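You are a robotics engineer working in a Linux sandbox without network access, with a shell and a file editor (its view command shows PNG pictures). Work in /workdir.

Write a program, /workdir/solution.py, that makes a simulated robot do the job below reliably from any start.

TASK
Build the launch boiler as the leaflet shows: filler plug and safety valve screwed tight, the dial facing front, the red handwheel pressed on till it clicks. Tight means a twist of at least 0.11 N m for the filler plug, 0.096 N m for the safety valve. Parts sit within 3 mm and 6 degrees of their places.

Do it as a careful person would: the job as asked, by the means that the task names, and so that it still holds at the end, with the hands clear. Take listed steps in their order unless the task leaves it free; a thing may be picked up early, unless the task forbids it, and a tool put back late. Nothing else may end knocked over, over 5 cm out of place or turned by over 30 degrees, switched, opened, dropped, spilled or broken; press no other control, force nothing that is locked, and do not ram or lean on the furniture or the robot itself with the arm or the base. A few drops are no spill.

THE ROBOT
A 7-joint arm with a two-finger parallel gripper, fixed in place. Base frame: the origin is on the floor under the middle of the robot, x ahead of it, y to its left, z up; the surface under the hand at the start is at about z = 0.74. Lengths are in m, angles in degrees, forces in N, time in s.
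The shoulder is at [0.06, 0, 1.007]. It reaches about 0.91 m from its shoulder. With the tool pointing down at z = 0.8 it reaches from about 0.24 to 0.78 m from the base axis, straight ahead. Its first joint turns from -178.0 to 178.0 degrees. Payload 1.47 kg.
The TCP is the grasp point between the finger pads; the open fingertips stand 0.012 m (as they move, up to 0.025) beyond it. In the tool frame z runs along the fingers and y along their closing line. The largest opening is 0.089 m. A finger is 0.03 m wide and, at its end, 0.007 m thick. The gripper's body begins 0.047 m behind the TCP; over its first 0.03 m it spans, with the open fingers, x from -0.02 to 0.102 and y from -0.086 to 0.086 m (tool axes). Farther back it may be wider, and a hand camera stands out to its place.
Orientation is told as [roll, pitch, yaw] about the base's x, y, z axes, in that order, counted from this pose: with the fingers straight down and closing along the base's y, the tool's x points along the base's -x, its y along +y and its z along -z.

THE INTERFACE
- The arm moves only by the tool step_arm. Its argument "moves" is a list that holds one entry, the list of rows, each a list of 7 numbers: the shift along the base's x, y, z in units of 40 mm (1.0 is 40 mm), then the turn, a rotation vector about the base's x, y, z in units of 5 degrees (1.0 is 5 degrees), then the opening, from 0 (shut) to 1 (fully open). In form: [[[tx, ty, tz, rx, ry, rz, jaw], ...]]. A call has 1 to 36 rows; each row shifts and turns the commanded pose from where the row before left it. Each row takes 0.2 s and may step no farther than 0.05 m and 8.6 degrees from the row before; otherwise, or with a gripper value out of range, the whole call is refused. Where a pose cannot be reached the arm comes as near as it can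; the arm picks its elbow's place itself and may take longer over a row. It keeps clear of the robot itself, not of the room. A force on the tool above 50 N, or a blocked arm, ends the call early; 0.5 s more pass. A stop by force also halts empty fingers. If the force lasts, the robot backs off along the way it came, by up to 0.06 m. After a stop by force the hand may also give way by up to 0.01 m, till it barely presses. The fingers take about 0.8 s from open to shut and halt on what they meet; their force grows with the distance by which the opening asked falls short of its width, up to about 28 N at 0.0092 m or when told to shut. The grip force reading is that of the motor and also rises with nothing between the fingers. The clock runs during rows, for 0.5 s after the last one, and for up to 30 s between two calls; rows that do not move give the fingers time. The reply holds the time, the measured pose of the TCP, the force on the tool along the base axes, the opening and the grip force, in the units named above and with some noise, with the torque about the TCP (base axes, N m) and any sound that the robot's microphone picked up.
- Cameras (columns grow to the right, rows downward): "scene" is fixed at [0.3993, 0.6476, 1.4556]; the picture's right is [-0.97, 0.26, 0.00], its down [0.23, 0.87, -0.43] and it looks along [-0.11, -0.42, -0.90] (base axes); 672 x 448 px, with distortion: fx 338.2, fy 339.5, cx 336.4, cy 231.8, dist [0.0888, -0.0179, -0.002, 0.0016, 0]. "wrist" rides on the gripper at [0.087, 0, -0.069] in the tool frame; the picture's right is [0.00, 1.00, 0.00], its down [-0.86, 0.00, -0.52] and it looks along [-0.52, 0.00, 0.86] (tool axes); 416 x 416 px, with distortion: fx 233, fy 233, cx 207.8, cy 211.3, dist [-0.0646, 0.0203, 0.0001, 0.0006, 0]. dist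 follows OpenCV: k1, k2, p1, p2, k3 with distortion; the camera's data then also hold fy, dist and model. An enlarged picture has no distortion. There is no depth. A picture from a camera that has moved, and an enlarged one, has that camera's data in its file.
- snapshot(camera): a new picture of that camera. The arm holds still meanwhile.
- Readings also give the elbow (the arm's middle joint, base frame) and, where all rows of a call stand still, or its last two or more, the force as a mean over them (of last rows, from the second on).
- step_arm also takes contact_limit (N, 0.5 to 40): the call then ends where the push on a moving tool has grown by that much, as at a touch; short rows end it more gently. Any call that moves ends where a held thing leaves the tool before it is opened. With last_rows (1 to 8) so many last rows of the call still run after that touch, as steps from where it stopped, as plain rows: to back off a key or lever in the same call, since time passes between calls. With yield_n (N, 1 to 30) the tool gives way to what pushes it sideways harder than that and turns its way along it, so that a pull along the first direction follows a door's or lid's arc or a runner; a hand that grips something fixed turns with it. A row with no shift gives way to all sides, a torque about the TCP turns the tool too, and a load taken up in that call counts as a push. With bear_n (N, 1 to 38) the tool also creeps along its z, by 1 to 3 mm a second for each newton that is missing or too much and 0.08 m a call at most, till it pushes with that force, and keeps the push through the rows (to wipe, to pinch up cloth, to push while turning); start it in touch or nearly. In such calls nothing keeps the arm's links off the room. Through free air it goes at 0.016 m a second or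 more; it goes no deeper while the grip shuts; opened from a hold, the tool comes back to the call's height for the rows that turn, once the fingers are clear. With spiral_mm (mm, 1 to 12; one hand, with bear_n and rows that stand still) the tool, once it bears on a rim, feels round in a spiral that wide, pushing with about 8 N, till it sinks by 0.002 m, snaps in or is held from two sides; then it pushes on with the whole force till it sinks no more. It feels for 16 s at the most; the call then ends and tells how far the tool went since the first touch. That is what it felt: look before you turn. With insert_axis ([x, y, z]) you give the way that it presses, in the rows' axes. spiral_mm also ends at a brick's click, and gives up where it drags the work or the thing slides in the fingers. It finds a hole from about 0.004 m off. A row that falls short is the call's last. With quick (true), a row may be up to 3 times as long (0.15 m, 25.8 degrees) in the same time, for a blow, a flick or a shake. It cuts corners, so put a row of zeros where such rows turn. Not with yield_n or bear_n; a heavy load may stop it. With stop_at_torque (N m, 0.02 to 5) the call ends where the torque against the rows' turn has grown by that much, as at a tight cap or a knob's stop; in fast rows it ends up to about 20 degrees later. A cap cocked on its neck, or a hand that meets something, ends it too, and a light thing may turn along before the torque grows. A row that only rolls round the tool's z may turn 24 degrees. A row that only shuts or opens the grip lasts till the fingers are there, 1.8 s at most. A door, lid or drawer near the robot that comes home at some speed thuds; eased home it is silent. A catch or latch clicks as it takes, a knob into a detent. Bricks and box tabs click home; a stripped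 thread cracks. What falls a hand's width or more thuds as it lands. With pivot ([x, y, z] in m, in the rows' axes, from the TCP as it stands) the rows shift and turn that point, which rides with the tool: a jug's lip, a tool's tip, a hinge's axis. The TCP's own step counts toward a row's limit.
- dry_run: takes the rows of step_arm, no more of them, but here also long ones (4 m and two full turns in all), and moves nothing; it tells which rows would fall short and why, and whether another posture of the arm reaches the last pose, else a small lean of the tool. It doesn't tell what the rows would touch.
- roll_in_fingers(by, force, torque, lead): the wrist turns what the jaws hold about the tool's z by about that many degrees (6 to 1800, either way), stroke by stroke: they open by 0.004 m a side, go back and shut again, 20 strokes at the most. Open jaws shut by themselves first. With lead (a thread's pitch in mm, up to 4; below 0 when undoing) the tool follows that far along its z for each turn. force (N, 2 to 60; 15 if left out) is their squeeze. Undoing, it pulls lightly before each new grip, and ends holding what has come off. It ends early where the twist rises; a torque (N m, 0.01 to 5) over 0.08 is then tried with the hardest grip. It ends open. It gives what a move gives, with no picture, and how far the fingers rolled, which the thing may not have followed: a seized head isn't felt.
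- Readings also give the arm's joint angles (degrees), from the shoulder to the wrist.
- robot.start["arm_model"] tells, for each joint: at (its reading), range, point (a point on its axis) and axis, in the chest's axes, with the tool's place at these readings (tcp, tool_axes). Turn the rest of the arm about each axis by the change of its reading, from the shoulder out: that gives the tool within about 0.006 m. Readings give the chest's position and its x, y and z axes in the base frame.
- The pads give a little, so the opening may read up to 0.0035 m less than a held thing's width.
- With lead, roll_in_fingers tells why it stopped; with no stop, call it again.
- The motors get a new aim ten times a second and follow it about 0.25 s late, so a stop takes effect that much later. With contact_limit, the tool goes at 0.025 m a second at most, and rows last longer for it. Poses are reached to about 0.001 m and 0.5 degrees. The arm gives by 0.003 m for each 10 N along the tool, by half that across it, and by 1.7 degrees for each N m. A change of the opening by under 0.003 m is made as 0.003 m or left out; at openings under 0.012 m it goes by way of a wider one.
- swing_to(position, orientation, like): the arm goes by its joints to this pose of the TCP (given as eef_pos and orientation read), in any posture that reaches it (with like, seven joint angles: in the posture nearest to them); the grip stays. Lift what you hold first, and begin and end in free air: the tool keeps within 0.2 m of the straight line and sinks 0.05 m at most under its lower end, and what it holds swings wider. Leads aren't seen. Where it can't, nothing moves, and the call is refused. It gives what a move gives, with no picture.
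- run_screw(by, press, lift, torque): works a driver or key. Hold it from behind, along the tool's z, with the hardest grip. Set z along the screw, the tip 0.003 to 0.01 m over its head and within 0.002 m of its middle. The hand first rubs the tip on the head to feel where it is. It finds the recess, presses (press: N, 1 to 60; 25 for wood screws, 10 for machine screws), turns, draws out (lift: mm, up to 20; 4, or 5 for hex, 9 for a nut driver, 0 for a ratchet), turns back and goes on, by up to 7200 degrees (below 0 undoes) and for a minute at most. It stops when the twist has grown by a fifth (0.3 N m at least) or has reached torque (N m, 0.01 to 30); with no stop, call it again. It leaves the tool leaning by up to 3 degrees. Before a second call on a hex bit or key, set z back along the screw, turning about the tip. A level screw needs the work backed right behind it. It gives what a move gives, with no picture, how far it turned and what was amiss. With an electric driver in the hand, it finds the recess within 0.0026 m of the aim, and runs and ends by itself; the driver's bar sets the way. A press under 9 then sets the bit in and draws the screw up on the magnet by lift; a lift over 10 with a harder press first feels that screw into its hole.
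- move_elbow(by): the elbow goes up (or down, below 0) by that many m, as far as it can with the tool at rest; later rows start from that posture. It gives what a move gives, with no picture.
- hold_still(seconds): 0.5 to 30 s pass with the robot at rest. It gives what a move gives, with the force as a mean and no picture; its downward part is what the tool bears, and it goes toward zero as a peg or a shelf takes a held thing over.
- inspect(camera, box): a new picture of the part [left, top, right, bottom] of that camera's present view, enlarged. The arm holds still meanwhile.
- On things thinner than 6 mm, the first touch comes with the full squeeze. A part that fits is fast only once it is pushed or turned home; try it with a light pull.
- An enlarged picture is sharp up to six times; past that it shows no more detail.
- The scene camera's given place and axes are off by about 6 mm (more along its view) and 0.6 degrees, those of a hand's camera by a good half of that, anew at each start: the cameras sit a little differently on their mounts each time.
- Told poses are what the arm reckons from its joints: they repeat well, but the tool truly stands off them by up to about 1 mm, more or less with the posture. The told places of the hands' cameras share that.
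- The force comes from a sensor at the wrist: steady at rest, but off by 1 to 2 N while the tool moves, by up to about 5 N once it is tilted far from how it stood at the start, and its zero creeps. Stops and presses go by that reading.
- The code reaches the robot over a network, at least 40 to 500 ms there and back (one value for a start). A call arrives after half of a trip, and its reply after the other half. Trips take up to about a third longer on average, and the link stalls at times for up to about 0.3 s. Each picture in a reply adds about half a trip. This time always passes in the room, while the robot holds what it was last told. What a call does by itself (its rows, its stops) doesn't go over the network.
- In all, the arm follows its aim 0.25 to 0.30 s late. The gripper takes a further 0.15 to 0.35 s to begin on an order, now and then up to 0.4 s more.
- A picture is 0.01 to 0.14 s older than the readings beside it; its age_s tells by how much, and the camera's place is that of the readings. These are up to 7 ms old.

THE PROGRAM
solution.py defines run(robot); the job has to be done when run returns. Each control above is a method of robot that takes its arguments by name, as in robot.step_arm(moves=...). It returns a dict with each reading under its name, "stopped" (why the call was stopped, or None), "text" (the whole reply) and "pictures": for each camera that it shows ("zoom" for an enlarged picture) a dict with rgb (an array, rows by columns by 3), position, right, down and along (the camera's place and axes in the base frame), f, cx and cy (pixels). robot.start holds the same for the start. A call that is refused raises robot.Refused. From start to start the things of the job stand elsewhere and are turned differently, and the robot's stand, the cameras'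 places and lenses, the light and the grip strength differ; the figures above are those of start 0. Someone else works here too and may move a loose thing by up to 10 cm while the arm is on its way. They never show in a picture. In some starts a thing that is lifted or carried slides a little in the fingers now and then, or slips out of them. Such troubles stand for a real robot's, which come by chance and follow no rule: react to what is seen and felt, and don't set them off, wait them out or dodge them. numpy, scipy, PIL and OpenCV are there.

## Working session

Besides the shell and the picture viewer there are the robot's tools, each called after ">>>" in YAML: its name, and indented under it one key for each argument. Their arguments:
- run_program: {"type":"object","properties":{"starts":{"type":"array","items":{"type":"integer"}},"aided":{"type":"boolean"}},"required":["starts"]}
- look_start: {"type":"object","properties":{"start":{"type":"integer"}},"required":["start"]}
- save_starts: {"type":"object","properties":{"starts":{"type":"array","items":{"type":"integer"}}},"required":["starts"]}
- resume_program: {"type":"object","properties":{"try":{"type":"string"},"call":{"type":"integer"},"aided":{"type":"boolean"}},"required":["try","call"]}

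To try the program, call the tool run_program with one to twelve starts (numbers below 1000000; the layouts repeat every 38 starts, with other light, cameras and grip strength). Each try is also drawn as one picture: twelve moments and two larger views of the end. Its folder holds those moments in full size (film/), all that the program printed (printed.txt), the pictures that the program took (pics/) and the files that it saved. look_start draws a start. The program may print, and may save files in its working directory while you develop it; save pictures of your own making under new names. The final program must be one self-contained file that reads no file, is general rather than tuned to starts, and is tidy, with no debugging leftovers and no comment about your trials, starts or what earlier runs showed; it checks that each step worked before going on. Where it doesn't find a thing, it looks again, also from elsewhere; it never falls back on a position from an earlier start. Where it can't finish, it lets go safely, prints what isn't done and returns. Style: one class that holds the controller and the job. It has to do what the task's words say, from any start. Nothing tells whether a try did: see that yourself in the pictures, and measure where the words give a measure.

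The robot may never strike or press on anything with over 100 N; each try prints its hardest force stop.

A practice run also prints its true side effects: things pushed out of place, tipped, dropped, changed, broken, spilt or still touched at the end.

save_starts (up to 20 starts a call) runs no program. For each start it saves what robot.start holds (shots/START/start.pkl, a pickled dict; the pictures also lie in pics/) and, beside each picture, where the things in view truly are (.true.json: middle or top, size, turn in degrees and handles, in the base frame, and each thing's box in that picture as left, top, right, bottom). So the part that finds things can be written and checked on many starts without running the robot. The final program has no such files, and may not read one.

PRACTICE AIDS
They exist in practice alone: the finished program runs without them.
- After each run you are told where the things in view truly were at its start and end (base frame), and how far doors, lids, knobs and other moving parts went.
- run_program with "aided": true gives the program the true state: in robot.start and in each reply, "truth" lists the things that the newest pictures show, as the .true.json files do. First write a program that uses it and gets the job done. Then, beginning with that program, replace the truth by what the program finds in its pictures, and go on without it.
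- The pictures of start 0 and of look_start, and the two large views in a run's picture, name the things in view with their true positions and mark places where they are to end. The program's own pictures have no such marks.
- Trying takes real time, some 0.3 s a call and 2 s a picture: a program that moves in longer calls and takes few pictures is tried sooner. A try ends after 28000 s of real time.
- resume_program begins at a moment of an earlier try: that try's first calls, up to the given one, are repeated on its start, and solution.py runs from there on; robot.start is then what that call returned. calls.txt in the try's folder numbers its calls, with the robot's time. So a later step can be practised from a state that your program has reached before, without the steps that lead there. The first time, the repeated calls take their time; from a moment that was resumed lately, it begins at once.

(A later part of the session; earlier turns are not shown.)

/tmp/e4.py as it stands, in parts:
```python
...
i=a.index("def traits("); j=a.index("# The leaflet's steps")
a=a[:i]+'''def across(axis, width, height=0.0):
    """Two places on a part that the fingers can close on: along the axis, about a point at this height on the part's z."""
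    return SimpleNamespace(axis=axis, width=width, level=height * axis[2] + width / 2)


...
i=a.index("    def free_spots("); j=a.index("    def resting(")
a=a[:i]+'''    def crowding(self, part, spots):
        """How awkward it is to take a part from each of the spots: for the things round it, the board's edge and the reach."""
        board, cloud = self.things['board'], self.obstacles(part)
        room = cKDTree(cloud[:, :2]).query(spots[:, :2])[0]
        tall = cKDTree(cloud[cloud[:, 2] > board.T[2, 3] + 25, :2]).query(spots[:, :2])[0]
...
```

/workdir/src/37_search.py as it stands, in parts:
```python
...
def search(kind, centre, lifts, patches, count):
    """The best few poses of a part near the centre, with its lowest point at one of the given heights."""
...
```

```bash
cd /workdir && sed -n 731,1085p src/50_control.py; cat dev/keep.py dev/run_drop.py dev/run_all.py
```

```text
        start, end = self.plan_push(part)
        self.say('push', self.where(start), self.where(end))  # DEV
        self.set_opening(0)
        self.travel(start @ shift(z=-45))
        if self.feel_to(start, 3):
            self.follow([end], step=3, contact_limit=8)
        part.T, part.last_seen = None, moved(part.T, part.shape.middle) + (self.tool - start)[:3, 3]
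        self.follow([pose(2 * unit((start - end)[:3, 3])) @ self.tool @ shift(z=-z) for z in (0, 45)], step=8)

    def let_go(self, opening):
        """Opens the fingers and draws them away."""
        if self.held is not None:
            self.held.T, self.held = self.tool @ self.held.grip, None
        self.set_opening(opening)
        self.follow([self.aim @ shift(z=-12)], step=4, rest=0)
        self.follow([self.aim @ shift(z=-28)], step=12)

    def check_grip(self, part):
        """Sees how the held part sits between the fingers, where it may have slid down or tipped; gives the view."""
        view = self.look_at(part, self.tool @ part.grip, 12)
        T, own = self.tool @ part.grip, self.prepare([view], part)
        pads = self.tool @ pose(part.contact) @ turn(Y, heading(-self.tool[2, [2, 0]]))

        def best(slides, reaches, give):
            fits = [fitted(part.kind, pads @ slide @ inverse(pads) @ T, own, reaches, give, pads) for slide in slides]
            return max(fits, key=lambda one: one.support - 0.008 * apart(pads, one.T @ inverse(T) @ pads))

        one = best([shift(0, y, z) for y in (0, -0.8, 0.8) for z in (0, 3, 6, 9)], (1.5, 1, 0.7, 0.5), (0.5, 0.7, 1, 0.7, 0.3, 0.7))
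        if one.support < 0.9:
            pitches = (-5, 5, -12, 12, -22, 22) + (-35, 35, -50, 50, -70, 70) * bool(one.support < 0.5)
            tipped = best([shift(z=z) @ turn(Y, pitch) for z in (0, 6) for pitch in pitches],
                          (4, 2.5, 1.5, 1, 0.7, 0.5), (1, 0.7, 4, 1, 10, 1))
            self.say('pitch? s%.2f vs %.2f' % (tipped.support, one.support), self.where(inverse(pads) @ tipped.T @ inverse(T) @ pads, 1)) if tipped.support > one.support + 0.04 else 0  # DEV
            one = tipped if tipped.support > one.support + 0.1 else one
        self.say('in hand s%.2f' % one.support, self.where(inverse(pads) @ one.T @ inverse(T) @ pads, 1))  # DEV
        if one.support < 0.35:
            raise Setback(f'the {part.name} has turned in the fingers')
        part.grip = inverse(self.tool) @ one.T
        return view

    def height_over(self, goal):
        return (self.tool @ self.held.grip - goal)[2, 3]

    def lower(self, goal, entry, push=5.0):
        """Lowers the held part toward its goal, giving way to what it touches, until it bears; it is rocked where it sticks."""
        rocking = [turn(axis, angle) for axis in (Z, X, Y) for angle in (0.8, -1.6, 0.8)]
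        stalls, last = 0, np.inf
        for _ in range(40):
            force, away = self.force - self.unloaded, (self.tool @ self.held.grip - goal)[:3, 3]
            bearing = force[2] > 0.55 * push
            stalls, last = (stalls + 1) * (bearing and away[2] > last - 0.25), away[2]
            self.trail.append('%.1f,%.1f,%.1f:%.1f,%.1f,%.1f' % (*away, *force))  # DEV
            if away[2] < -4 or bearing and away[2] < min(2.2, entry / 2.5) or stalls > 1 and not rocking:
                break
            free = np.linalg.norm(force) < 1 and away[2] > entry - 1
            aside = -away[:2].clip(-1.5, 1.5) if free else (force[:2] / 4).clip(-0.6, 0.6)
            down = np.clip((push - force[2]) / 2.2, -1, 2) + free * (away[2] > entry + 4)
            rock = goal @ rocking.pop(0) @ inverse(goal) if stalls > 1 else np.eye(4)
            self.follow([shift(*aside, -down) @ rock @ self.aim], step=1.6, rest=2)
        self.say('lower', *self.trail); self.trail.clear()  # DEV

    def weigh(self):
        """Notes the force on the tool at rest and out of touch."""
        self.follow([self.aim], rest=2)
        self.unloaded = self.force

    def bear_down(self, force, rows=8, **options):
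        self.step(self.rows_to([self.aim] * rows, self.aim), bear_n=force, insert_axis=[0, 0, -1], **options)

    def ease(self):
        """Takes the load off the tool."""
        force = self.force - self.unloaded
        if np.linalg.norm(force) > 1.5:
            self.follow([pose((force - Z * min(1.0, force[2])) / (6, 6, 3)) @ self.aim], step=1.6, rest=2)

    def set_down(self, goal, opening):
        """Puts the held part down at a pose other than its seat."""
        part = self.held
        self.travel(shift(z=25 + KINDS[part.kind].entry) @ goal @ inverse(part.grip), 25)
        try:
            self.check_grip(part)
        except Setback as setback:
            print(setback)
        self.follow([shift(z=18) @ goal @ inverse(part.grip)], step=4, contact_limit=4)
        self.weigh()
        self.lower(goal, 9, 3.0)
        self.ease()
        self.let_go(opening)
        if part.kind in LOOSE and part.T[2, 2] > 0.9:
            middle = moved(part.T, part.shape.middle)
            upright = swing(part.T[:3, 2], Z) @ pose(rotation=part.T[:3, :3])
            part.T = self.resting(part, (*middle[:2], moved(part.T, part.shape.cloud)[:, 2].min()), upright)

    # -------------------------------------------------------------- setting parts in

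    def hosts(self, part):
        """What a part sits on."""
        return [self.things[name] for name in (HOSTS[part.name], 'separator top')[:1 + (part.kind == 'bend')]]

    def seat(self, part):
        """The pose in which a part is set in: the bend spans two unions, and screws and wheel stand proud at first."""
        hosts = self.hosts(part)
        T = hosts[0].T @ SEATS[part.name]
        if part.kind == 'bend':
            near, far = moved(T, (-20, 0, 0)), moved(hosts[1].T, (0, 0, 17))
            return pose((*(near + far)[:2] / 2, T[2, 3])) @ turn(Z, heading(far - near))
        return T @ shift(z=PROUD.get(part.kind, 0))

    def carry_along(self, thing, T):
        """Gives a thing a new pose, and takes along what is built on it."""
        change, thing.T = T @ inverse(thing.T), T
        for other in self.things.values():
            if other.host == thing.name:
                self.carry_along(other, change @ other.T)

    def sight_round(self, point, *subjects, views=(), detail=None):
        """Looks at the assembly round a point, and corrects the poses of what is built to how the arm finds them from here."""
        views = [*views, self.look(point + 130 * sphere(20) * (1, 1, 0.3), detail)]
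        bedplate, barrel = self.things['bedplate'], self.things['barrel']
        built = list({thing.name: thing for thing in (bedplate, barrel, *subjects) if thing is bedplate or thing.host}.values())
        things = [[thing.shape, thing.T, self.prepare(views, thing), PLAY.get(thing.kind, SNUG)] for thing in built]
        lens = fit_lens(things, [view for thing in things for view in thing[2]], self.lens, (4, 2.5, 1.5, 1, 0.7, 0.5), (1.0, 0.1))
        supports, counts = np.transpose([edge_support(*thing[:3]) for thing in things])
        change = views[0].told @ self.lens @ inverse(views[0].told @ lens)
        middle = subjects[0].T[:3, 3]
        change = pose(moved(change, middle)) @ turn(Z, rotation_vector(change)[2]) @ pose(-middle)
        self.say('assembly', (moved(change, middle) - middle).round(1), 'yaw %.2f' % rotation_vector(change)[2], *['%s %s s%.2f n%d' % (b.name, (departure(b.T, t[1])[:3]).round(1), s, n) for b, t, s, n in zip(built, things, supports, counts)])  # DEV
        if counts[supports > 0.35].sum() > 60:
            for thing, (_, T, _, _), support in zip(built, things, supports):
                self.carry_along(thing, change @ T if support > 0.35 else thing.T)
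        for thing, support, count in zip(built, supports, counts):
            if thing is not bedplate and thing is subjects[0] and support < 0.3 and count > 150:
                self.shaken = True
                raise Setback(f'the {thing.name} was not made out')

    def hover(self, part, plan):
        """Brings the held part just over its seat and aims by sight; gives the seat."""
        above = shift(z=KINDS[part.kind].entry + 12)
        for attempt in range(3):
            tool = above @ self.seat(part) @ plan.spin @ inverse(part.grip)
            if attempt and apart(tool, self.aim) < 3:
                break
            self.travel(tool, 25)
            view = self.check_grip(part)
            self.sight_round(self.seat(part)[:3, 3], *self.hosts(part), views=[view])
        goal = self.seat(part) @ plan.spin
        if self.room_at(goal @ inverse(part.grip), plan.release, self.obstacles()) < -0.5:
            raise Setback(f'the {part.name} has slid too far in the fingers')
        self.settle_at(above @ goal @ inverse(part.grip), 0.6)
        return goal

    def set_in(self, part, plan):
        """Takes the held part to its seat, works it in and lets it go."""
        entry = KINDS[part.kind].entry
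        self.clicked &= part.kind != 'wheel'
        for attempt in range(4):
            goal = self.hover(part, plan)
            self.weigh()
            self.lower(goal, entry)
            if attempt > 1 and self.height_over(goal) > entry - 2:
                self.bear_down(8, 3, spiral_mm=2.5)
                self.lower(goal, entry)
            away = (self.tool @ part.grip - goal)[:3, 3]
            entered = -3 < away[2] < (max(2, entry - 2.5) if attempt else max(2, entry / 2.5)) and np.linalg.norm(away[:2]) < 3.5
            self.say('seated' if entered else 'STUCK', self.where(inverse(goal) @ self.tool @ part.grip, 1), self.force - self.unloaded)  # DEV
            self.ease()
            if entered:
                self.let_go(plan.release)
                part.T = goal
                return
            self.follow([shift(z=entry + 12 - self.height_over(goal)) @ self.tool], step=3)
        raise Setback(f'the {part.name} did not go in')

    def sits(self, part, T, view):
        """Whether the view shows a part at the pose, and not plainly raised or cocked; None if too little of it is in sight."""
        own = self.prepare([view], part)
        count = len(edges_in_view(part.shape, T, own[0])[0])
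        if count < 0.25 * len(visible_edges(part.shape, moved(inverse(T), view.T[:3, 3]))[0]):
            return None
        give = (1.5 if part.kind == 'barrel' else 0.5, 0.5, 2, 2, 2, 30 if KINDS[part.kind].round else 2)
        guesses = [np.eye(4), shift(z=4)] + [about(part.shape.middle, turn(axis, angle)) @ shift(z=3)
                                             for axis in (X, Y) for angle in (6, -6)]
        fits = [fitted(part.kind, T @ guess, own, (2.5, 1.5, 1, 0.7, 0.5), give) for guess in guesses]
        fits.append(fitted(part.kind, T, own, (1.2, 0.7, 0.5), np.divide(give, 8)))
        there = max((one.support for one in fits if self.misfit(part, T, one.T) < 2.2), default=0)
        one = max(fits, key=lambda one: one.support)  # DEV
        self.say('sits', part.name, 's%.2f n%d' % (there, count), 'best %.2f' % one.support, self.where(inverse(T) @ one.T, 1))  # DEV
        return there > max(0.45, max(one.support for one in fits) - 0.12)

    def misfit(self, part, place, T):
        """How far a pose is from a place, in mm or in steps of two degrees; a round part may be turned at will."""
        turned = np.linalg.norm(rotation_vector(inverse(place) @ T))
        angle = angle_between(place[:3, 2], T[:3, 2]) if KINDS[part.kind].round else turned
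        return max(np.linalg.norm(moved(place, part.shape.middle) - moved(T, part.shape.middle)), angle / 2)

    def nearest_place(self, part):
        """The pose in its seat that comes nearest to the part's own."""
        traits, seat = KINDS[part.kind], self.seat(part)
        return min((about_middle(part.kind, seat @ spin, flip) for spin in traits.turns for flip in traits.flips),
                   key=lambda place: apart(place, part.T))

    def is_placed(self, part):
        return self.misfit(part, self.nearest_place(part), part.T) <= 2.2 + PROUD.get(part.kind, 0)

    def check_seat(self, part):
        """Makes sure by sight that a part is in its seat, and counts it as built."""
        host = self.hosts(part)[0]
        for azimuth in (45, -45, 0):
            middle = moved(part.T, part.shape.middle)
            self.go_to_viewpoint(middle, heading(middle) + azimuth, 50, 170 + part.shape.reach, subject=part)
            self.sight_round(middle, host, detail=0.55)
            place = self.nearest_place(part)
            view = self.look_at(part, place)
            if any(self.sits(part, shift(z=-sunk) @ place, view) for sunk in {0, PROUD.get(part.kind, 0)}):
                part.T, part.host = place, host.name
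                return
        raise Setback(f'the {part.name} does not sit in its place')

    def come_down_on(self, part, height, width):
        """Brings the fingertips, opened to the width, straight down to 4 mm over a height on a part that is set in."""
        top = inverse(part.T) @ self.seat(part) @ shift(z=height + tip_reach(width))
        grips = [top @ turn(Z, angle) @ TOOL_DOWN for angle in range(0, 360, 30)]
        postures = [(joints_for(self.arm, part.T @ grip), grip) for grip in grips]
        grip = min(postures, key=lambda one: np.inf if one[0] is None else abs(one[0][6] + 60))[1]
        self.set_opening(width + 10 * (part.kind in TWISTS))
        self.travel(shift(z=40) @ part.T @ grip)
        self.sight_round(part.T[:3, 3], *self.hosts(part))
        if not self.feel_to(shift(z=4) @ part.T @ grip, 4):
            self.follow([shift(z=30) @ self.tool], step=10)
            raise Setback(f'the fingers met something on the way to the {part.name}')
        return part.T @ grip

    def tighten(self, part):
        """Screws a part that stands in its bush down until it takes well over the twist that is asked for."""
        width, height = {'plug': (22, 11), 'valve': (16, 9)}[part.kind]
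        tool = self.come_down_on(part, height, width)
        self.settle_at(tool)
        for _ in range(2):
            try:
                stopped = self.note(self.robot.roll_in_fingers(by=1500, torque=1.45 * TWISTS[part.kind], lead=1.0))['stopped'] or ''
            except self.robot.Refused as refusal:
                stopped = str(refusal)
            if stopped:
                break
        self.say('roll', self.where(inverse(tool) @ self.tool, 1), self.joints[6], stopped, self.reply.get('fingers rolled'), self.reply['text'].partition('heard')[2])  # DEV
        self.let_go(width + 10)
        if 'torque asked' not in stopped:
            raise Setback(f'the {part.name} did not come tight')

    def press_home(self, part):
        """Presses the wheel down with the fingertips, harder each time, until it clicks."""
        tool = self.come_down_on(part, part.shape.high[2], 8)
        self.settle_at(shift(z=4) @ tool)
        self.weigh()
        self.follow([shift(z=-6) @ tool], step=1, contact_limit=3)
        self.say('touch', (self.tool - tool)[:3, 3].round(1), self.force - self.unloaded)  # DEV
        for force in (14, 21, 28, 36):
            if not self.clicked and (self.tool - tool)[2, 3] > -6:
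                self.bear_down(force, 6)
                self.say('press', force, (self.tool - tool)[:3, 3].round(1), self.force - self.unloaded, self.clicked)  # DEV
        self.follow([shift(z=8) @ self.tool], step=2, rest=0)
        self.follow([shift(z=35) @ self.aim], step=12)
        if not self.clicked:
            raise Setback(f'the {part.name} did not click')

    # -------------------------------------------------------------- the job as a whole

    def advance(self, part):
        """Takes a part one move nearer to being built in."""
        self.tag = part.name  # DEV
        views = self.locate(part)
        if not self.is_placed(part):
            plan = self.plan(part)
            if plan is None:
                self.push(part)
                return
            self.say('plan', part.name, 'via' if plan.spin is None else 'final', 'cost %.1f pitch %.0f w%.0f open %.0f/%.0f' % (plan.cost, plan.pitch, plan.width, plan.opening, plan.release), 'tip', moved(inverse(plan.grip), Z * tip_reach(plan.width)).round(1), 'lean %.0f %.0f' % tuple(angle_between((T @ inverse(plan.grip))[:3, 2], -Z) for T in (plan.start, plan.goal)))  # DEV
            part.tried_holds[plan.width, plan.pitch] += 0.4
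            self.pick(part, plan, views)
            if plan.spin is None:
                self.set_down(plan.goal, plan.release)
                return
            self.set_in(part, plan)
            if not self.is_placed(part):
                return
        self.check_seat(part)
        if part.kind in TWISTS:
            self.tighten(part)
        elif part.kind == 'wheel':
            self.press_home(part)
        part.T, part.done, self.dead_ends = shift(z=-PROUD.get(part.kind, 0)) @ part.T, True, []
        self.checkpoint(part.name)  # DEV

    def review(self):
        """Looks the boiler over from several sides, and takes parts that are plainly not in their places as loose again."""
        self.tag = 'review'  # DEV
        self.shaken, bedplate = False, self.things['bedplate']
        verdicts = {part.name: [] for part in self.things.values() if part.done}
        for azimuth in (45, -45, 0):
            doubtful = [self.things[name] for name, seen in verdicts.items() if not any(seen)]
            if not doubtful:
                break
            middle = moved(bedplate.T, (30, 0, 60))
            self.go_to_viewpoint(middle, heading(middle) + azimuth, 50, 300)
            self.sight_round(middle, bedplate, detail=0.55)
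            for part in doubtful:
                verdicts[part.name].append(self.sits(part, part.T, self.look_at(part, part.T)))
        for name, seen in verdicts.items():
            part = self.things[name]
            if not any(seen) and seen.count(False) > 1 and part.doubts < 2:
                print(f'the {name} seems to be out of its place')
                part.done, part.host, part.doubts = False, None, part.doubts + 1

    def unfinished(self):
        return [name for name, _, _ in STEPS if name not in self.things or not self.things[name].done]

    def build(self):
        """Works through the leaflet's steps, trying each again after a setback, and looks the result over."""
        self.tag = 'cal'  # DEV
        self.find_bedplate()
        self.tag = 'sweep'  # DEV
        self.survey()
        while self.unfinished():
            part = self.things[self.unfinished()[0]]
            part.tries += 1
            if part.tries > 14:
                raise Setback(f'the {part.name} could not be put in its place')
            try:
                if self.held is not None:
                    self.set_down(self.held.T, self.held.room)
                if not self.shaken:
                    part.host = None
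                    self.advance(part)
                if self.shaken or not self.unfinished():
                    self.review()
            except Setback as setback:
                print(setback)
                if self.destination is not None:
                    self.dead_ends.append(self.destination)

    def finish(self):
        """Lets go of what is still held, takes the hand clear and tells what is not done."""
        try:
            if self.held is not None:
                self.set_down(self.held.T, self.held.room)
        except Setback as setback:
            print(setback)
        try:
            if self.held is not None:
                self.follow([shift(z=self.table - self.tool[2, 3]) @ self.tool], step=4, contact_limit=3)
                self.let_go(self.held.room)
            self.rise()
        except Setback as setback:
            print(setback)
        print('not done: ' + ', '.join(self.unfinished()) if self.unfinished() else 'the boiler is built')

    def keep(self, view, picture):
        import pickle
        p = dict(picture); p['rgb'] = cv2.imencode('.jpg', p['rgb'].clip(0, 255).astype(np.uint8), [cv2.IMWRITE_JPEG_QUALITY, 96, cv2.IMWRITE_JPEG_SAMPLING_FACTOR, cv2.IMWRITE_JPEG_SAMPLING_FACTOR_444])[1].ravel()
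        self.kept = getattr(self, 'kept', -1) + 1
        pickle.dump(dict(picture=p, n=self.kept, tool=view.tool, width=view.width, tag=getattr(self, 'tag', ''), lens=self.lens, mount=self.mount, time=self.reply['time'],
                         truth=self.robot.truth, things={n: t.T for n, t in self.things.items()}, held=self.held and (self.held.name, self.held.grip)), open('log.pkl', 'ab'))

    def mishap(self, part):
        plan = getattr(self, 'drops', {}).get(part.name)
        if plan:
            plan.pop(0)(self, part)

    def dump(self, **more):
        import pickle
        pickle.dump(dict(lens=self.lens, mount=self.mount, table=self.table, wood=getattr(self, 'wood', None), things={n: t.T for n, t in self.things.items()}, start={k: v for k, v in self.robot.start.items() if k != 'pictures'}, **more), open('log.pkl', 'ab'))

    def say(self, *what):
        print('[%d %.0fs p%d]' % (self.robot.calls, self.reply['time'], getattr(self, 'kept', 0)), *what)

    def where(self, T, raw=False):
        if not raw: T = inverse(self.things['board'].T) @ T
        v = rotation_vector(T)
        return '(%.1f %.1f %.1f | %.1f %.1f %.1f)' % (*T[:3, 3], *(v if raw else (angle_between(T[:3, 2], Z), heading(T[:3, 2]), heading(T[:3, 0]))))

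    def checkpoint(self, name):
        import pickle, time
        pickle.dump(dict(checkpoint=name, call=self.robot.calls, state=dict(wood=self.wood)), open('log.pkl', 'ab'))
        import resource
        self.say('== done', name, 'cpu %.0f' % time.process_time(), 'rss %.0f' % (resource.getrusage(0).ru_maxrss / 1024))


class Counted:
    def __init__(self, robot): self._r = robot; self.calls = 0; self.truth = None; self.start = robot.start; self.Refused = robot.Refused
    def __getattr__(self, name):
        f = getattr(self._r, name)
        def call(**k):
            self.calls += 1
            r = f(**k)
            if 'truth' in r: self.truth = r['truth']
            return r
        return call


def logged(robot, job):
    import contextlib, traceback
    np.set_printoptions(precision=2, suppress=True, linewidth=200)
    b = BoilerBuilder(Counted(robot))
    with open('log.txt', 'w', buffering=1) as f, contextlib.redirect_stdout(f):
        try:
            job(b)
        except Setback as setback:
            print(setback)
        except Exception:
            print('CRASH ' + traceback.format_exc()[-700:])
        b.dump()
        b.finish()
    print('; '.join('%s x%d' % (l.strip(), n) if n > 1 else l.strip() for l, n in Counter(l for l in open('log.txt') if l[0] != '[' and l[:4] != 'lens').items()), b.robot.calls)


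def drop_it(rng):
    def drop(b, part):
        seat = b.seat(part)[:3, 3]
        here = (b.tool @ part.grip)[:3, 3]
        share = rng.choice([0, 0, rng.uniform(0, 0.5), rng.uniform(0.3, 0.95)])
        up = rng.uniform(0, 50) if share == 0 else max(20, b.table + (150 if share > 0.5 else 110) - here[2])
        goal = pose((seat - here) * (1, 1, 0) * share + Z * up) @ b.tool
        try:
            if share: b.travel(goal)
            else: b.follow([goal], step=12)
        except Setback:
            pass
        if b.held is None: return
        b.say('DROP', part.name, b.where(b.tool @ part.grip))
        b.opening = min(OPEN, b.width + 8)
        b.step(b.rows_to([pose(rng.normal(size=3) * (4, 4, 0) * k) @ b.aim for k in (0, 1, 2)], b.aim))
        b.lose_load()
    return drop


def run(robot):
    rng = np.random.default_rng(int(robot.start['pictures']['scene']['rgb'].astype(int).sum()))
    def job(b):
        names = [*rng.choice(EARLY, NE, replace=False), *rng.choice(LATE, NL, replace=False)]
        b.drops = {str(name): [drop_it(rng)] for name in names}
        print('[', 'drops', list(b.drops))
        b.build()
    logged(robot, job)


EARLY, NE = ['burner', 'wick 1', 'wick 2', 'saddle 1', 'saddle 2', 'shield 1', 'shield 2', 'barrel'], 2
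LATE, NL = ['plug', 'valve', 'dome', 'dial', 'wheel', 'separator', 'separator top', 'bend', 'funnel', 'funnel top'], 3


def run(robot):
    logged(robot, BoilerBuilder.build)
```

```bash
cd /workdir && grep -h "pitch?" runs/02[0-4]_*/log.txt | cut -c1-120 | head -60; echo; grep -h "located" runs/02[0-4]_*/log.txt | python -c "
import sys,re
from collections import defaultdict
import numpy as np
d=defaultdict(list)
for l in sys.stdin:
    m=re.search(r'located (.*?) \(.*\) s([\d.]+) i([\d.]+) o([\d.]+)',l)
    if m: d[m[1].rstrip(' 12')].append([float(m[k]) for k in (2,3,4)])
for k,v in d.items():
    v=np.array(v); print(k,len(v),'s low',np.sort(v[:,0])[:8],'o high',np.sort(v[:,2])[::-1][:5],'i-o low',np.sort(v[:,1]-v[:,2])[:5].round(2))
"
```

```text
[95 183s p30] pitch? s0.70 vs 0.51 (-1.6 -0.1 -0.9 | 0.1 -2.7 0.1)
[257 557s p59] pitch? s0.82 vs 0.77 (-0.3 -0.2 0.0 | -0.1 -2.4 -0.7)
[92 156s p30] pitch? s0.79 vs 0.72 (-1.0 0.2 0.5 | -0.3 -0.9 0.1)
[178 340s p46] pitch? s0.90 vs 0.85 (0.1 0.2 0.9 | -0.0 0.2 -0.0)
[403 762s p86] pitch? s0.59 vs 0.53 (-0.9 0.2 -2.0 | 0.3 -1.7 0.0)
[612 1340s p117] pitch? s0.70 vs 0.60 (-0.5 0.0 0.4 | 0.1 1.8 0.0)
[929 1974s p174] pitch? s0.80 vs 0.75 (0.0 0.1 0.2 | -0.1 -1.7 0.1)
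[94 162s p30] pitch? s0.81 vs 0.59 (-1.7 0.1 0.0 | 0.1 -0.3 -0.0)
[587 1241s p117] pitch? s0.85 vs 0.76 (-0.1 -0.0 3.2 | 0.0 -4.5 0.0)
[670 1396s p130] pitch? s0.78 vs 0.73 (0.1 -0.0 0.3 | -0.1 -1.2 0.1)
[854 1755s p163] pitch? s0.65 vs 0.51 (-0.1 -0.1 -2.0 | 0.1 -1.3 0.0)
[324 654s p79] pitch? s0.86 vs 0.79 (-0.6 0.0 0.4 | 0.1 -1.1 -0.3)
[543 1118s p116] pitch? s0.90 vs 0.85 (-0.5 0.0 -0.1 | 0.0 -0.6 -0.0)
[593 1300s p125] pitch? s0.78 vs 0.72 (-0.2 -0.0 -0.1 | -0.1 -0.6 -0.0)
[698 1596s p144] pitch? s0.73 vs 0.68 (0.1 -0.0 -0.7 | 0.0 -2.0 0.0)
[851 1939s p169] pitch? s0.87 vs 0.81 (0.9 -0.0 0.5 | -0.2 -0.5 -0.0)
[895 2026s p177] pitch? s0.76 vs 0.67 (0.1 0.0 1.2 | -0.2 -3.0 0.0)
[92 145s p30] pitch? s0.76 vs 0.50 (-1.2 -0.0 -1.2 | -0.2 0.1 -0.1)
[229 404s p54] pitch? s0.89 vs 0.68 (-0.5 0.0 3.4 | 0.1 4.7 -0.1)
[232 406s p56] pitch? s0.98 vs 0.84 (-0.7 -0.0 -2.9 | 0.1 -4.6 -0.1)
[280 488s p66] pitch? s0.88 vs 0.83 (-0.4 0.0 3.5 | -0.1 4.4 0.0)
[513 959s p114] pitch? s1.00 vs 0.84 (-0.9 -0.1 1.2 | -0.0 -1.0 0.0)
[612 1212s p128] pitch? s0.87 vs 0.77 (-0.3 -0.2 -0.3 | -0.1 -1.4 -0.0)
[663 1385s p137] pitch? s0.85 vs 0.76 (-0.8 -0.0 -0.4 | -0.2 -1.4 0.0)
[128 267s p35] pitch? s0.86 vs 0.67 (-0.7 -0.1 0.0 | 0.1 -1.1 0.1)
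[861 1967s p163] pitch? s0.79 vs 0.71 (-0.2 0.1 -1.7 | -0.1 2.5 0.0)
[91 183s p30] pitch? s0.78 vs 0.53 (-1.5 -0.0 -0.7 | 0.1 -1.7 -0.1)
[647 1561s p128] pitch? s0.78 vs 0.68 (0.3 0.1 1.0 | 0.1 -0.1 0.1)
[836 1975s p161] pitch? s0.81 vs 0.72 (0.1 -0.3 2.5 | 0.1 -3.2 0.2)
[557 1238s p112] pitch? s0.80 vs 0.71 (-0.7 0.0 1.1 | -0.0 -0.2 -0.1)
[595 1328s p117] pitch? s0.88 vs 0.59 (-0.4 0.1 0.3 | 0.1 6.5 -0.0)
[645 1416s p129] pitch? s0.75 vs 0.70 (0.1 -0.0 1.5 | -0.1 -6.8 -0.2)
[751 1632s p146] pitch? s0.95 vs 0.71 (0.2 0.0 1.2 | 0.2 0.2 0.0)
[945 1979s p204] pitch? s0.92 vs 0.78 (-0.4 0.0 1.3 | -0.2 2.3 0.0)
[137 259s p38] pitch? s0.92 vs 0.88 (-0.0 0.1 -1.1 | 0.1 2.1 0.0)
[231 526s p53] pitch? s0.88 vs 0.76 (-0.5 0.2 1.6 | -0.1 2.7 0.0)
[596 1340s p118] pitch? s0.72 vs 0.68 (-0.2 0.2 -0.8 | -0.1 -1.3 -0.0)
[747 1589s p209] pitch? s0.96 vs 0.86 (0.7 0.1 2.5 | 0.0 2.7 -0.0)
[921 2079s p257] pitch? s0.87 vs 0.81 (-0.6 0.1 -0.3 | 0.1 0.7 -0.0)
[1274 2804s p337] pitch? s0.80 vs 0.55 (-0.0 0.2 -0.1 | 0.0 -3.6 -0.1)
[1441 3086s p394] pitch? s0.83 vs 0.72 (-0.7 0.0 0.3 | 0.0 -1.4 -0.0)
[139 255s p38] pitch? s0.93 vs 0.69 (-0.3 0.4 1.4 | -0.0 4.3 -0.0)
[823 1696s p171] pitch? s0.74 vs 0.69 (-0.1 0.3 -0.3 | -0.0 -0.7 0.0)
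[1240 2562s p286] pitch? s0.91 vs 0.77 (0.7 -0.1 7.3 | -0.0 -15.6 0.1)
[1243 2566s p288] pitch? s0.94 vs 0.83 (0.3 -0.2 6.3 | 0.0 -2.2 0.2)
[1246 2569s p290] pitch? s0.93 vs 0.80 (0.1 0.0 0.5 | -0.2 -1.3 0.3)
[1314 2721s p306] pitch? s0.94 vs 0.51 (-0.9 0.1 6.1 | -0.1 -12.1 -0.0)
[99 179s p33] pitch? s0.88 vs 0.72 (-1.3 0.0 -0.2 | -0.2 -0.5 0.1)
[558 1132s p136] pitch? s0.77 vs 0.73 (-0.4 -0.1 -0.7 | -0.0 0.1 0.2)
[782 1725s p190] pitch? s0.91 vs 0.84 (1.0 0.0 2.5 | 0.1 -5.7 0.1)
[1256 2546s p315] pitch? s0.81 vs 0.63 (-0.2 -0.2 -0.7 | -0.4 -1.6 0.3)
[90 184s p30] pitch? s0.85 vs 0.80 (-0.8 0.1 0.2 | 0.1 0.1 -0.0)
[790 1797s p193] pitch? s0.84 vs 0.79 (-0.8 0.1 1.3 | 0.0 -1.2 -0.2)
[826 1880s p198] pitch? s0.75 vs 0.71 (0.2 0.1 -0.5 | -0.2 -0.6 -0.1)
[945 2192s p236] pitch? s0.85 vs 0.61 (-1.0 0.0 2.4 | -0.0 -1.7 -0.0)
[1284 2890s p315] pitch? s0.75 vs 0.70 (-0.1 0.2 7.0 | 0.1 3.7 -0.3)
[1287 2894s p317] pitch? s0.81 vs 0.76 (0.2 0.3 7.0 | -0.3 -3.6 0.3)
[239 452s p54] pitch? s0.92 vs 0.87 (0.2 -0.1 0.9 | 0.0 1.4 0.0)
[607 1259s p134] pitch? s0.71 vs 0.63 (0.0 -0.0 0.1 | 0.0 4.8 -0.0)
[818 1577s p157] pitch? s0.62 vs 0.55 (-0.0 -0.1 0.2 | 0.0 11.4 -0.1)

burner 34 s low [0.65 0.76 0.76 0.8  0.8  0.8  0.8  0.8 ] o high [0.05 0.05 0.05 0.05 0.05] i-o low [0.64 0.74 0.75 0.76 0.82]
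wick 108 s low [0.72 0.72 0.73 0.73 0.74 0.74 0.74 0.74] o high [0.04 0.04 0.04 0.03 0.03] i-o low [0.37 0.46 0.46 0.47 0.47]
saddle 68 s low [0.84 0.85 0.87 0.87 0.87 0.87 0.87 0.87] o high [0.28 0.25 0.23 0.19 0.15] i-o low [0.58 0.63 0.65 0.66 0.67]
shield 113 s low [0.46 0.52 0.52 0.54 0.56 0.57 0.58 0.58] o high [0.6 0.6 0.6 0.6 0.6] i-o low [0. 0. 0. 0. 0.]
barrel 35 s low [0.55 0.57 0.58 0.58 0.58 0.59 0.59 0.59] o high [0.03 0.03 0.03 0.02 0.02] i-o low [0.66 0.67 0.73 0.75 0.76]
plug 59 s low [0.47 0.49 0.54 0.55 0.56 0.57 0.58 0.58] o high [0.2  0.2  0.19 0.18 0.17] i-o low [0.19 0.2  0.2  0.27 0.39]
valve 34 s low [0.73 0.74 0.75 0.75 0.76 0.77 0.77 0.78] o high [0.14 0.11 0.1  0.09 0.08] i-o low [0.76 0.78 0.78 0.79 0.79]
dome 35 s low [0.36 0.57 0.77 0.78 0.79 0.85 0.85 0.85] o high [0.53 0.11 0.08 0.06 0.06] i-o low [0.4  0.78 0.79 0.84 0.84]
dial 49 s low [0.46 0.48 0.51 0.8  0.81 0.84 0.84 0.85] o high [0.58 0.45 0.43 0.33 0.26] i-o low [0.32 0.33 0.36 0.59 0.65]
wheel 44 s low [0.57 0.59 0.59 0.81 0.82 0.85 0.85 0.85] o high [0.04 0.04 0.04 0.04 0.04] i-o low [0.   0.   0.   0.84 0.85]
separator 30 s low [0.83 0.85 0.87 0.87 0.87 0.88 0.89 0.9 ] o high [0.61 0.59 0.11 0.11 0.06] i-o low [0.24 0.32 0.75 0.78 0.79]
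separator top 30 s low [0.47 0.7  0.71 0.77 0.8  0.8  0.82 0.82] o high [0.4  0.39 0.15 0.14 0.14] i-o low [-0.04 -0.03  0.02  0.09  0.77]
bend 33 s low [0.55 0.55 0.64 0.67 0.68 0.69 0.69 0.69] o high [0.14 0.07 0.05 0.05 0.05] i-o low [0.54 0.58 0.67 0.68 0.69]
funnel 30 s low [0.85 0.86 0.86 0.87 0.87 0.88 0.89 0.89] o high [0.33 0.21 0.14 0.13 0.13] i-o low [0.58 0.68 0.71 0.71 0.71]
funnel top 31 s low [0.79 0.85 0.88 0.88 0.88 0.89 0.89 0.92] o high [0.01 0.01 0.   0.   0.  ] i-o low [0.68 0.69 0.69 0.7  0.7 ]
```

```bash
cd /workdir && grep "located" runs/02[0-4]_*/log.txt | python -c "
import sys,re
for l in sys.stdin:
    m=re.search(r'located (.*?) \(.*\) s([\d.]+) i([\d.]+) o([\d.]+)',l)
    s,i,o=[float(m[k]) for k in (2,3,4)]
    k=m[1].rstrip(' 12')
    if k not in('shield','barrel') and (s<0.66 or i-o<0.45): print(l.strip()[5:190].replace('/log.txt',''))
"; cat t32.py; ls runs | tail -12
```

```text
020_start121:[807 1658s p160] located separator (-344.9 70.1 6.9 | 87.7 -177.2 92.9) s0.93 i0.91 o0.59 moved 1.0
020_start131:[78 141s p28] located burner (-341.1 -101.2 3.6 | 90.5 177.6 87.6) s0.65 i0.91 o0.00 moved 2.7
020_start134:[582 1288s p115] located dome (353.4 -101.3 16.6 | 90.5 137.0 -147.0) s0.57 i0.83 o0.05 moved 3.6
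020_start146:[634 1480s p125] located dome (-383.7 27.9 3.1 | 85.8 75.0 -7.7) s0.36 i0.93 o0.53 moved 11.7
022_start153:[1283 2648s p300] located bend (135.3 2.6 82.1 | 6.6 -8.8 -1.3) s0.55 i0.65 o0.07 moved 2.4
022_start153:[1300 2690s p304] located bend (128.9 3.1 88.9 | 14.4 -9.1 0.1) s0.64 i0.69 o0.02 moved 6.8
022_start159:[86 146s p31] located separator (-345.3 69.5 6.4 | 87.8 -177.2 92.6) s0.96 i0.85 o0.61 moved 0.2
022_start159:[613 1165s p154] located plug (237.4 -95.7 32.3 | 173.5 89.6 -90.9) s0.55 i0.61 o0.13 moved 22.9
022_start159:[638 1230s p161] located plug (235.2 -94.5 23.9 | 159.9 33.2 148.6) s0.63 i0.61 o0.20 moved 7.2
022_start159:[659 1298s p168] located plug (277.9 -165.0 13.1 | 159.0 -3.4 146.3) s0.56 i0.33 o0.06 moved 6.5
022_start159:[706 1383s p183] located plug (78.1 -117.1 15.2 | 83.6 -175.4 94.4) s0.47 i0.33 o0.13 moved 15.0
022_start159:[752 1459s p198] located plug (3.8 -117.6 -11.2 | 26.5 -168.8 92.5) s0.54 i0.33 o0.13 moved 4.1
022_start159:[808 1528s p213] located plug (82.3 -171.2 4.3 | 87.9 178.2 88.2) s0.49 i0.39 o0.20 moved 10.0
022_start159:[835 1600s p219] located plug (235.4 -93.4 20.1 | 172.2 48.5 -105.4) s0.58 i0.59 o0.14 moved 1.2
022_start159:[841 1642s p222] located plug (235.7 -93.1 18.8 | 172.7 60.7 -105.7) s0.60 i0.61 o0.15 moved 1.4
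022_start159:[847 1667s p225] located plug (231.8 -92.1 22.4 | 163.9 -2.8 85.4) s0.59 i0.57 o0.14 moved 4.3
022_start159:[867 1719s p229] located plug (234.5 -92.5 19.0 | 155.7 4.4 -21.2) s0.59 i0.54 o0.15 moved 6.2
022_start159:[874 1758s p232] located plug (233.4 -92.0 14.5 | 154.2 7.3 -21.3) s0.58 i0.58 o0.19 moved 4.5
022_start159:[881 1791s p235] located plug (234.3 -92.6 14.3 | 157.6 18.8 -19.9) s0.65 i0.58 o0.18 moved 0.6
022_start159:[888 1822s p238] located plug (242.5 -89.5 25.8 | 153.6 -149.7 129.1) s0.61 i0.56 o0.07 moved 11.8
022_start159:[908 1874s p242] located plug (236.9 -88.6 24.1 | 157.1 -64.2 -56.6) s0.57 i0.60 o0.17 moved 2.8
024_start158:[1648 2845s p371] located bend (131.2 0.9 79.0 | 7.5 -16.2 1.2) s0.55 i0.68 o0.14 moved 5.5
024_start162:[284 464s p65] located wick 2 (-238.1 -27.2 16.9 | 177.6 -175.2 45.1) s0.96 i0.38 o0.01 moved 1.5
024_start163:[1097 1879s p234] located dial (-367.9 26.9 -13.6 | 47.3 89.6 88.2) s0.51 i0.75 o0.43 moved 2.7
024_start163:[1116 1912s p238] located dial (-366.0 27.1 -13.8 | 49.6 92.0 91.5) s0.48 i0.78 o0.45 moved 3.5
024_start163:[1136 1952s p242] located dial (-380.1 44.1 34.9 | 163.4 -0.3 93.7) s0.46 i0.94 o0.58 moved 7.9
024_start163:[1582 2553s p336] located wheel (56.4 -49.9 51.0 | 89.5 43.6 -131.6) s0.59 i0.01 o0.01 moved 41.6
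024_start163:[1866 2803s p399] located wheel (56.2 -49.5 41.9 | 88.9 44.5 44.8) s0.57 i0.01 o0.01 moved 32.5
024_start163:[2204 3093s p474] located wheel (60.3 62.5 43.1 | 85.7 -89.6 -4.8) s0.59 i0.01 o0.01 moved 18.1
024_start165:[1493 2923s p328] located separator top (-13.5 14.6 10.4 | 90.3 90.8 92.0) s0.71 i0.36 o0.40 moved 0.4
024_start165:[1768 3261s p391] located separator top (-18.2 14.5 6.9 | 93.1 89.5 89.6) s0.47 i0.41 o0.39 moved 1.1
024_start165:[1777 3293s p394] located separator top (-17.2 38.4 5.7 | 95.4 -89.7 -90.0) s1.00 i0.11 o0.14 moved 2.8
024_start165:[2080 3689s p461] located separator top (-26.0 40.1 22.3 | 82.9 -89.4 89.6) s0.70 i0.20 o0.11 moved 3.5
from off import *
import sys
run=sys.argv[1]; ns=[int(a) for a in sys.argv[3:]]; name=sys.argv[2]
S=stream(run); d=S[-1]; K={x['n']:x for x in S if 'picture' in x}
ims=[]
for n in ns:
    v=as_view(K[n],d['lens']); k=K[n]
    items=[(SHAPES[nm.rstrip(' 12')],T) for nm,T in k['things'].items() if T is not None and nm==name and not (k['held'] and k['held'][0]==nm)]
    if k['held'] and k['held'][0]==name: items.append((SHAPES[name.rstrip(' 12')],k['tool']@k['held'][1]))
    im=overlay(v,items,scale=500/max(v.rgb.shape[:2])); cv2.putText(im,str(n),(5,15),0,0.5,(0,255,255),1); ims.append(im)
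mont(ims,'v/a.png',3)
022_start159
022_start160
022_start161
023_start158
024_start155
024_start157
024_start158
024_start162
024_start163
024_start164
024_start165
024_start166
```

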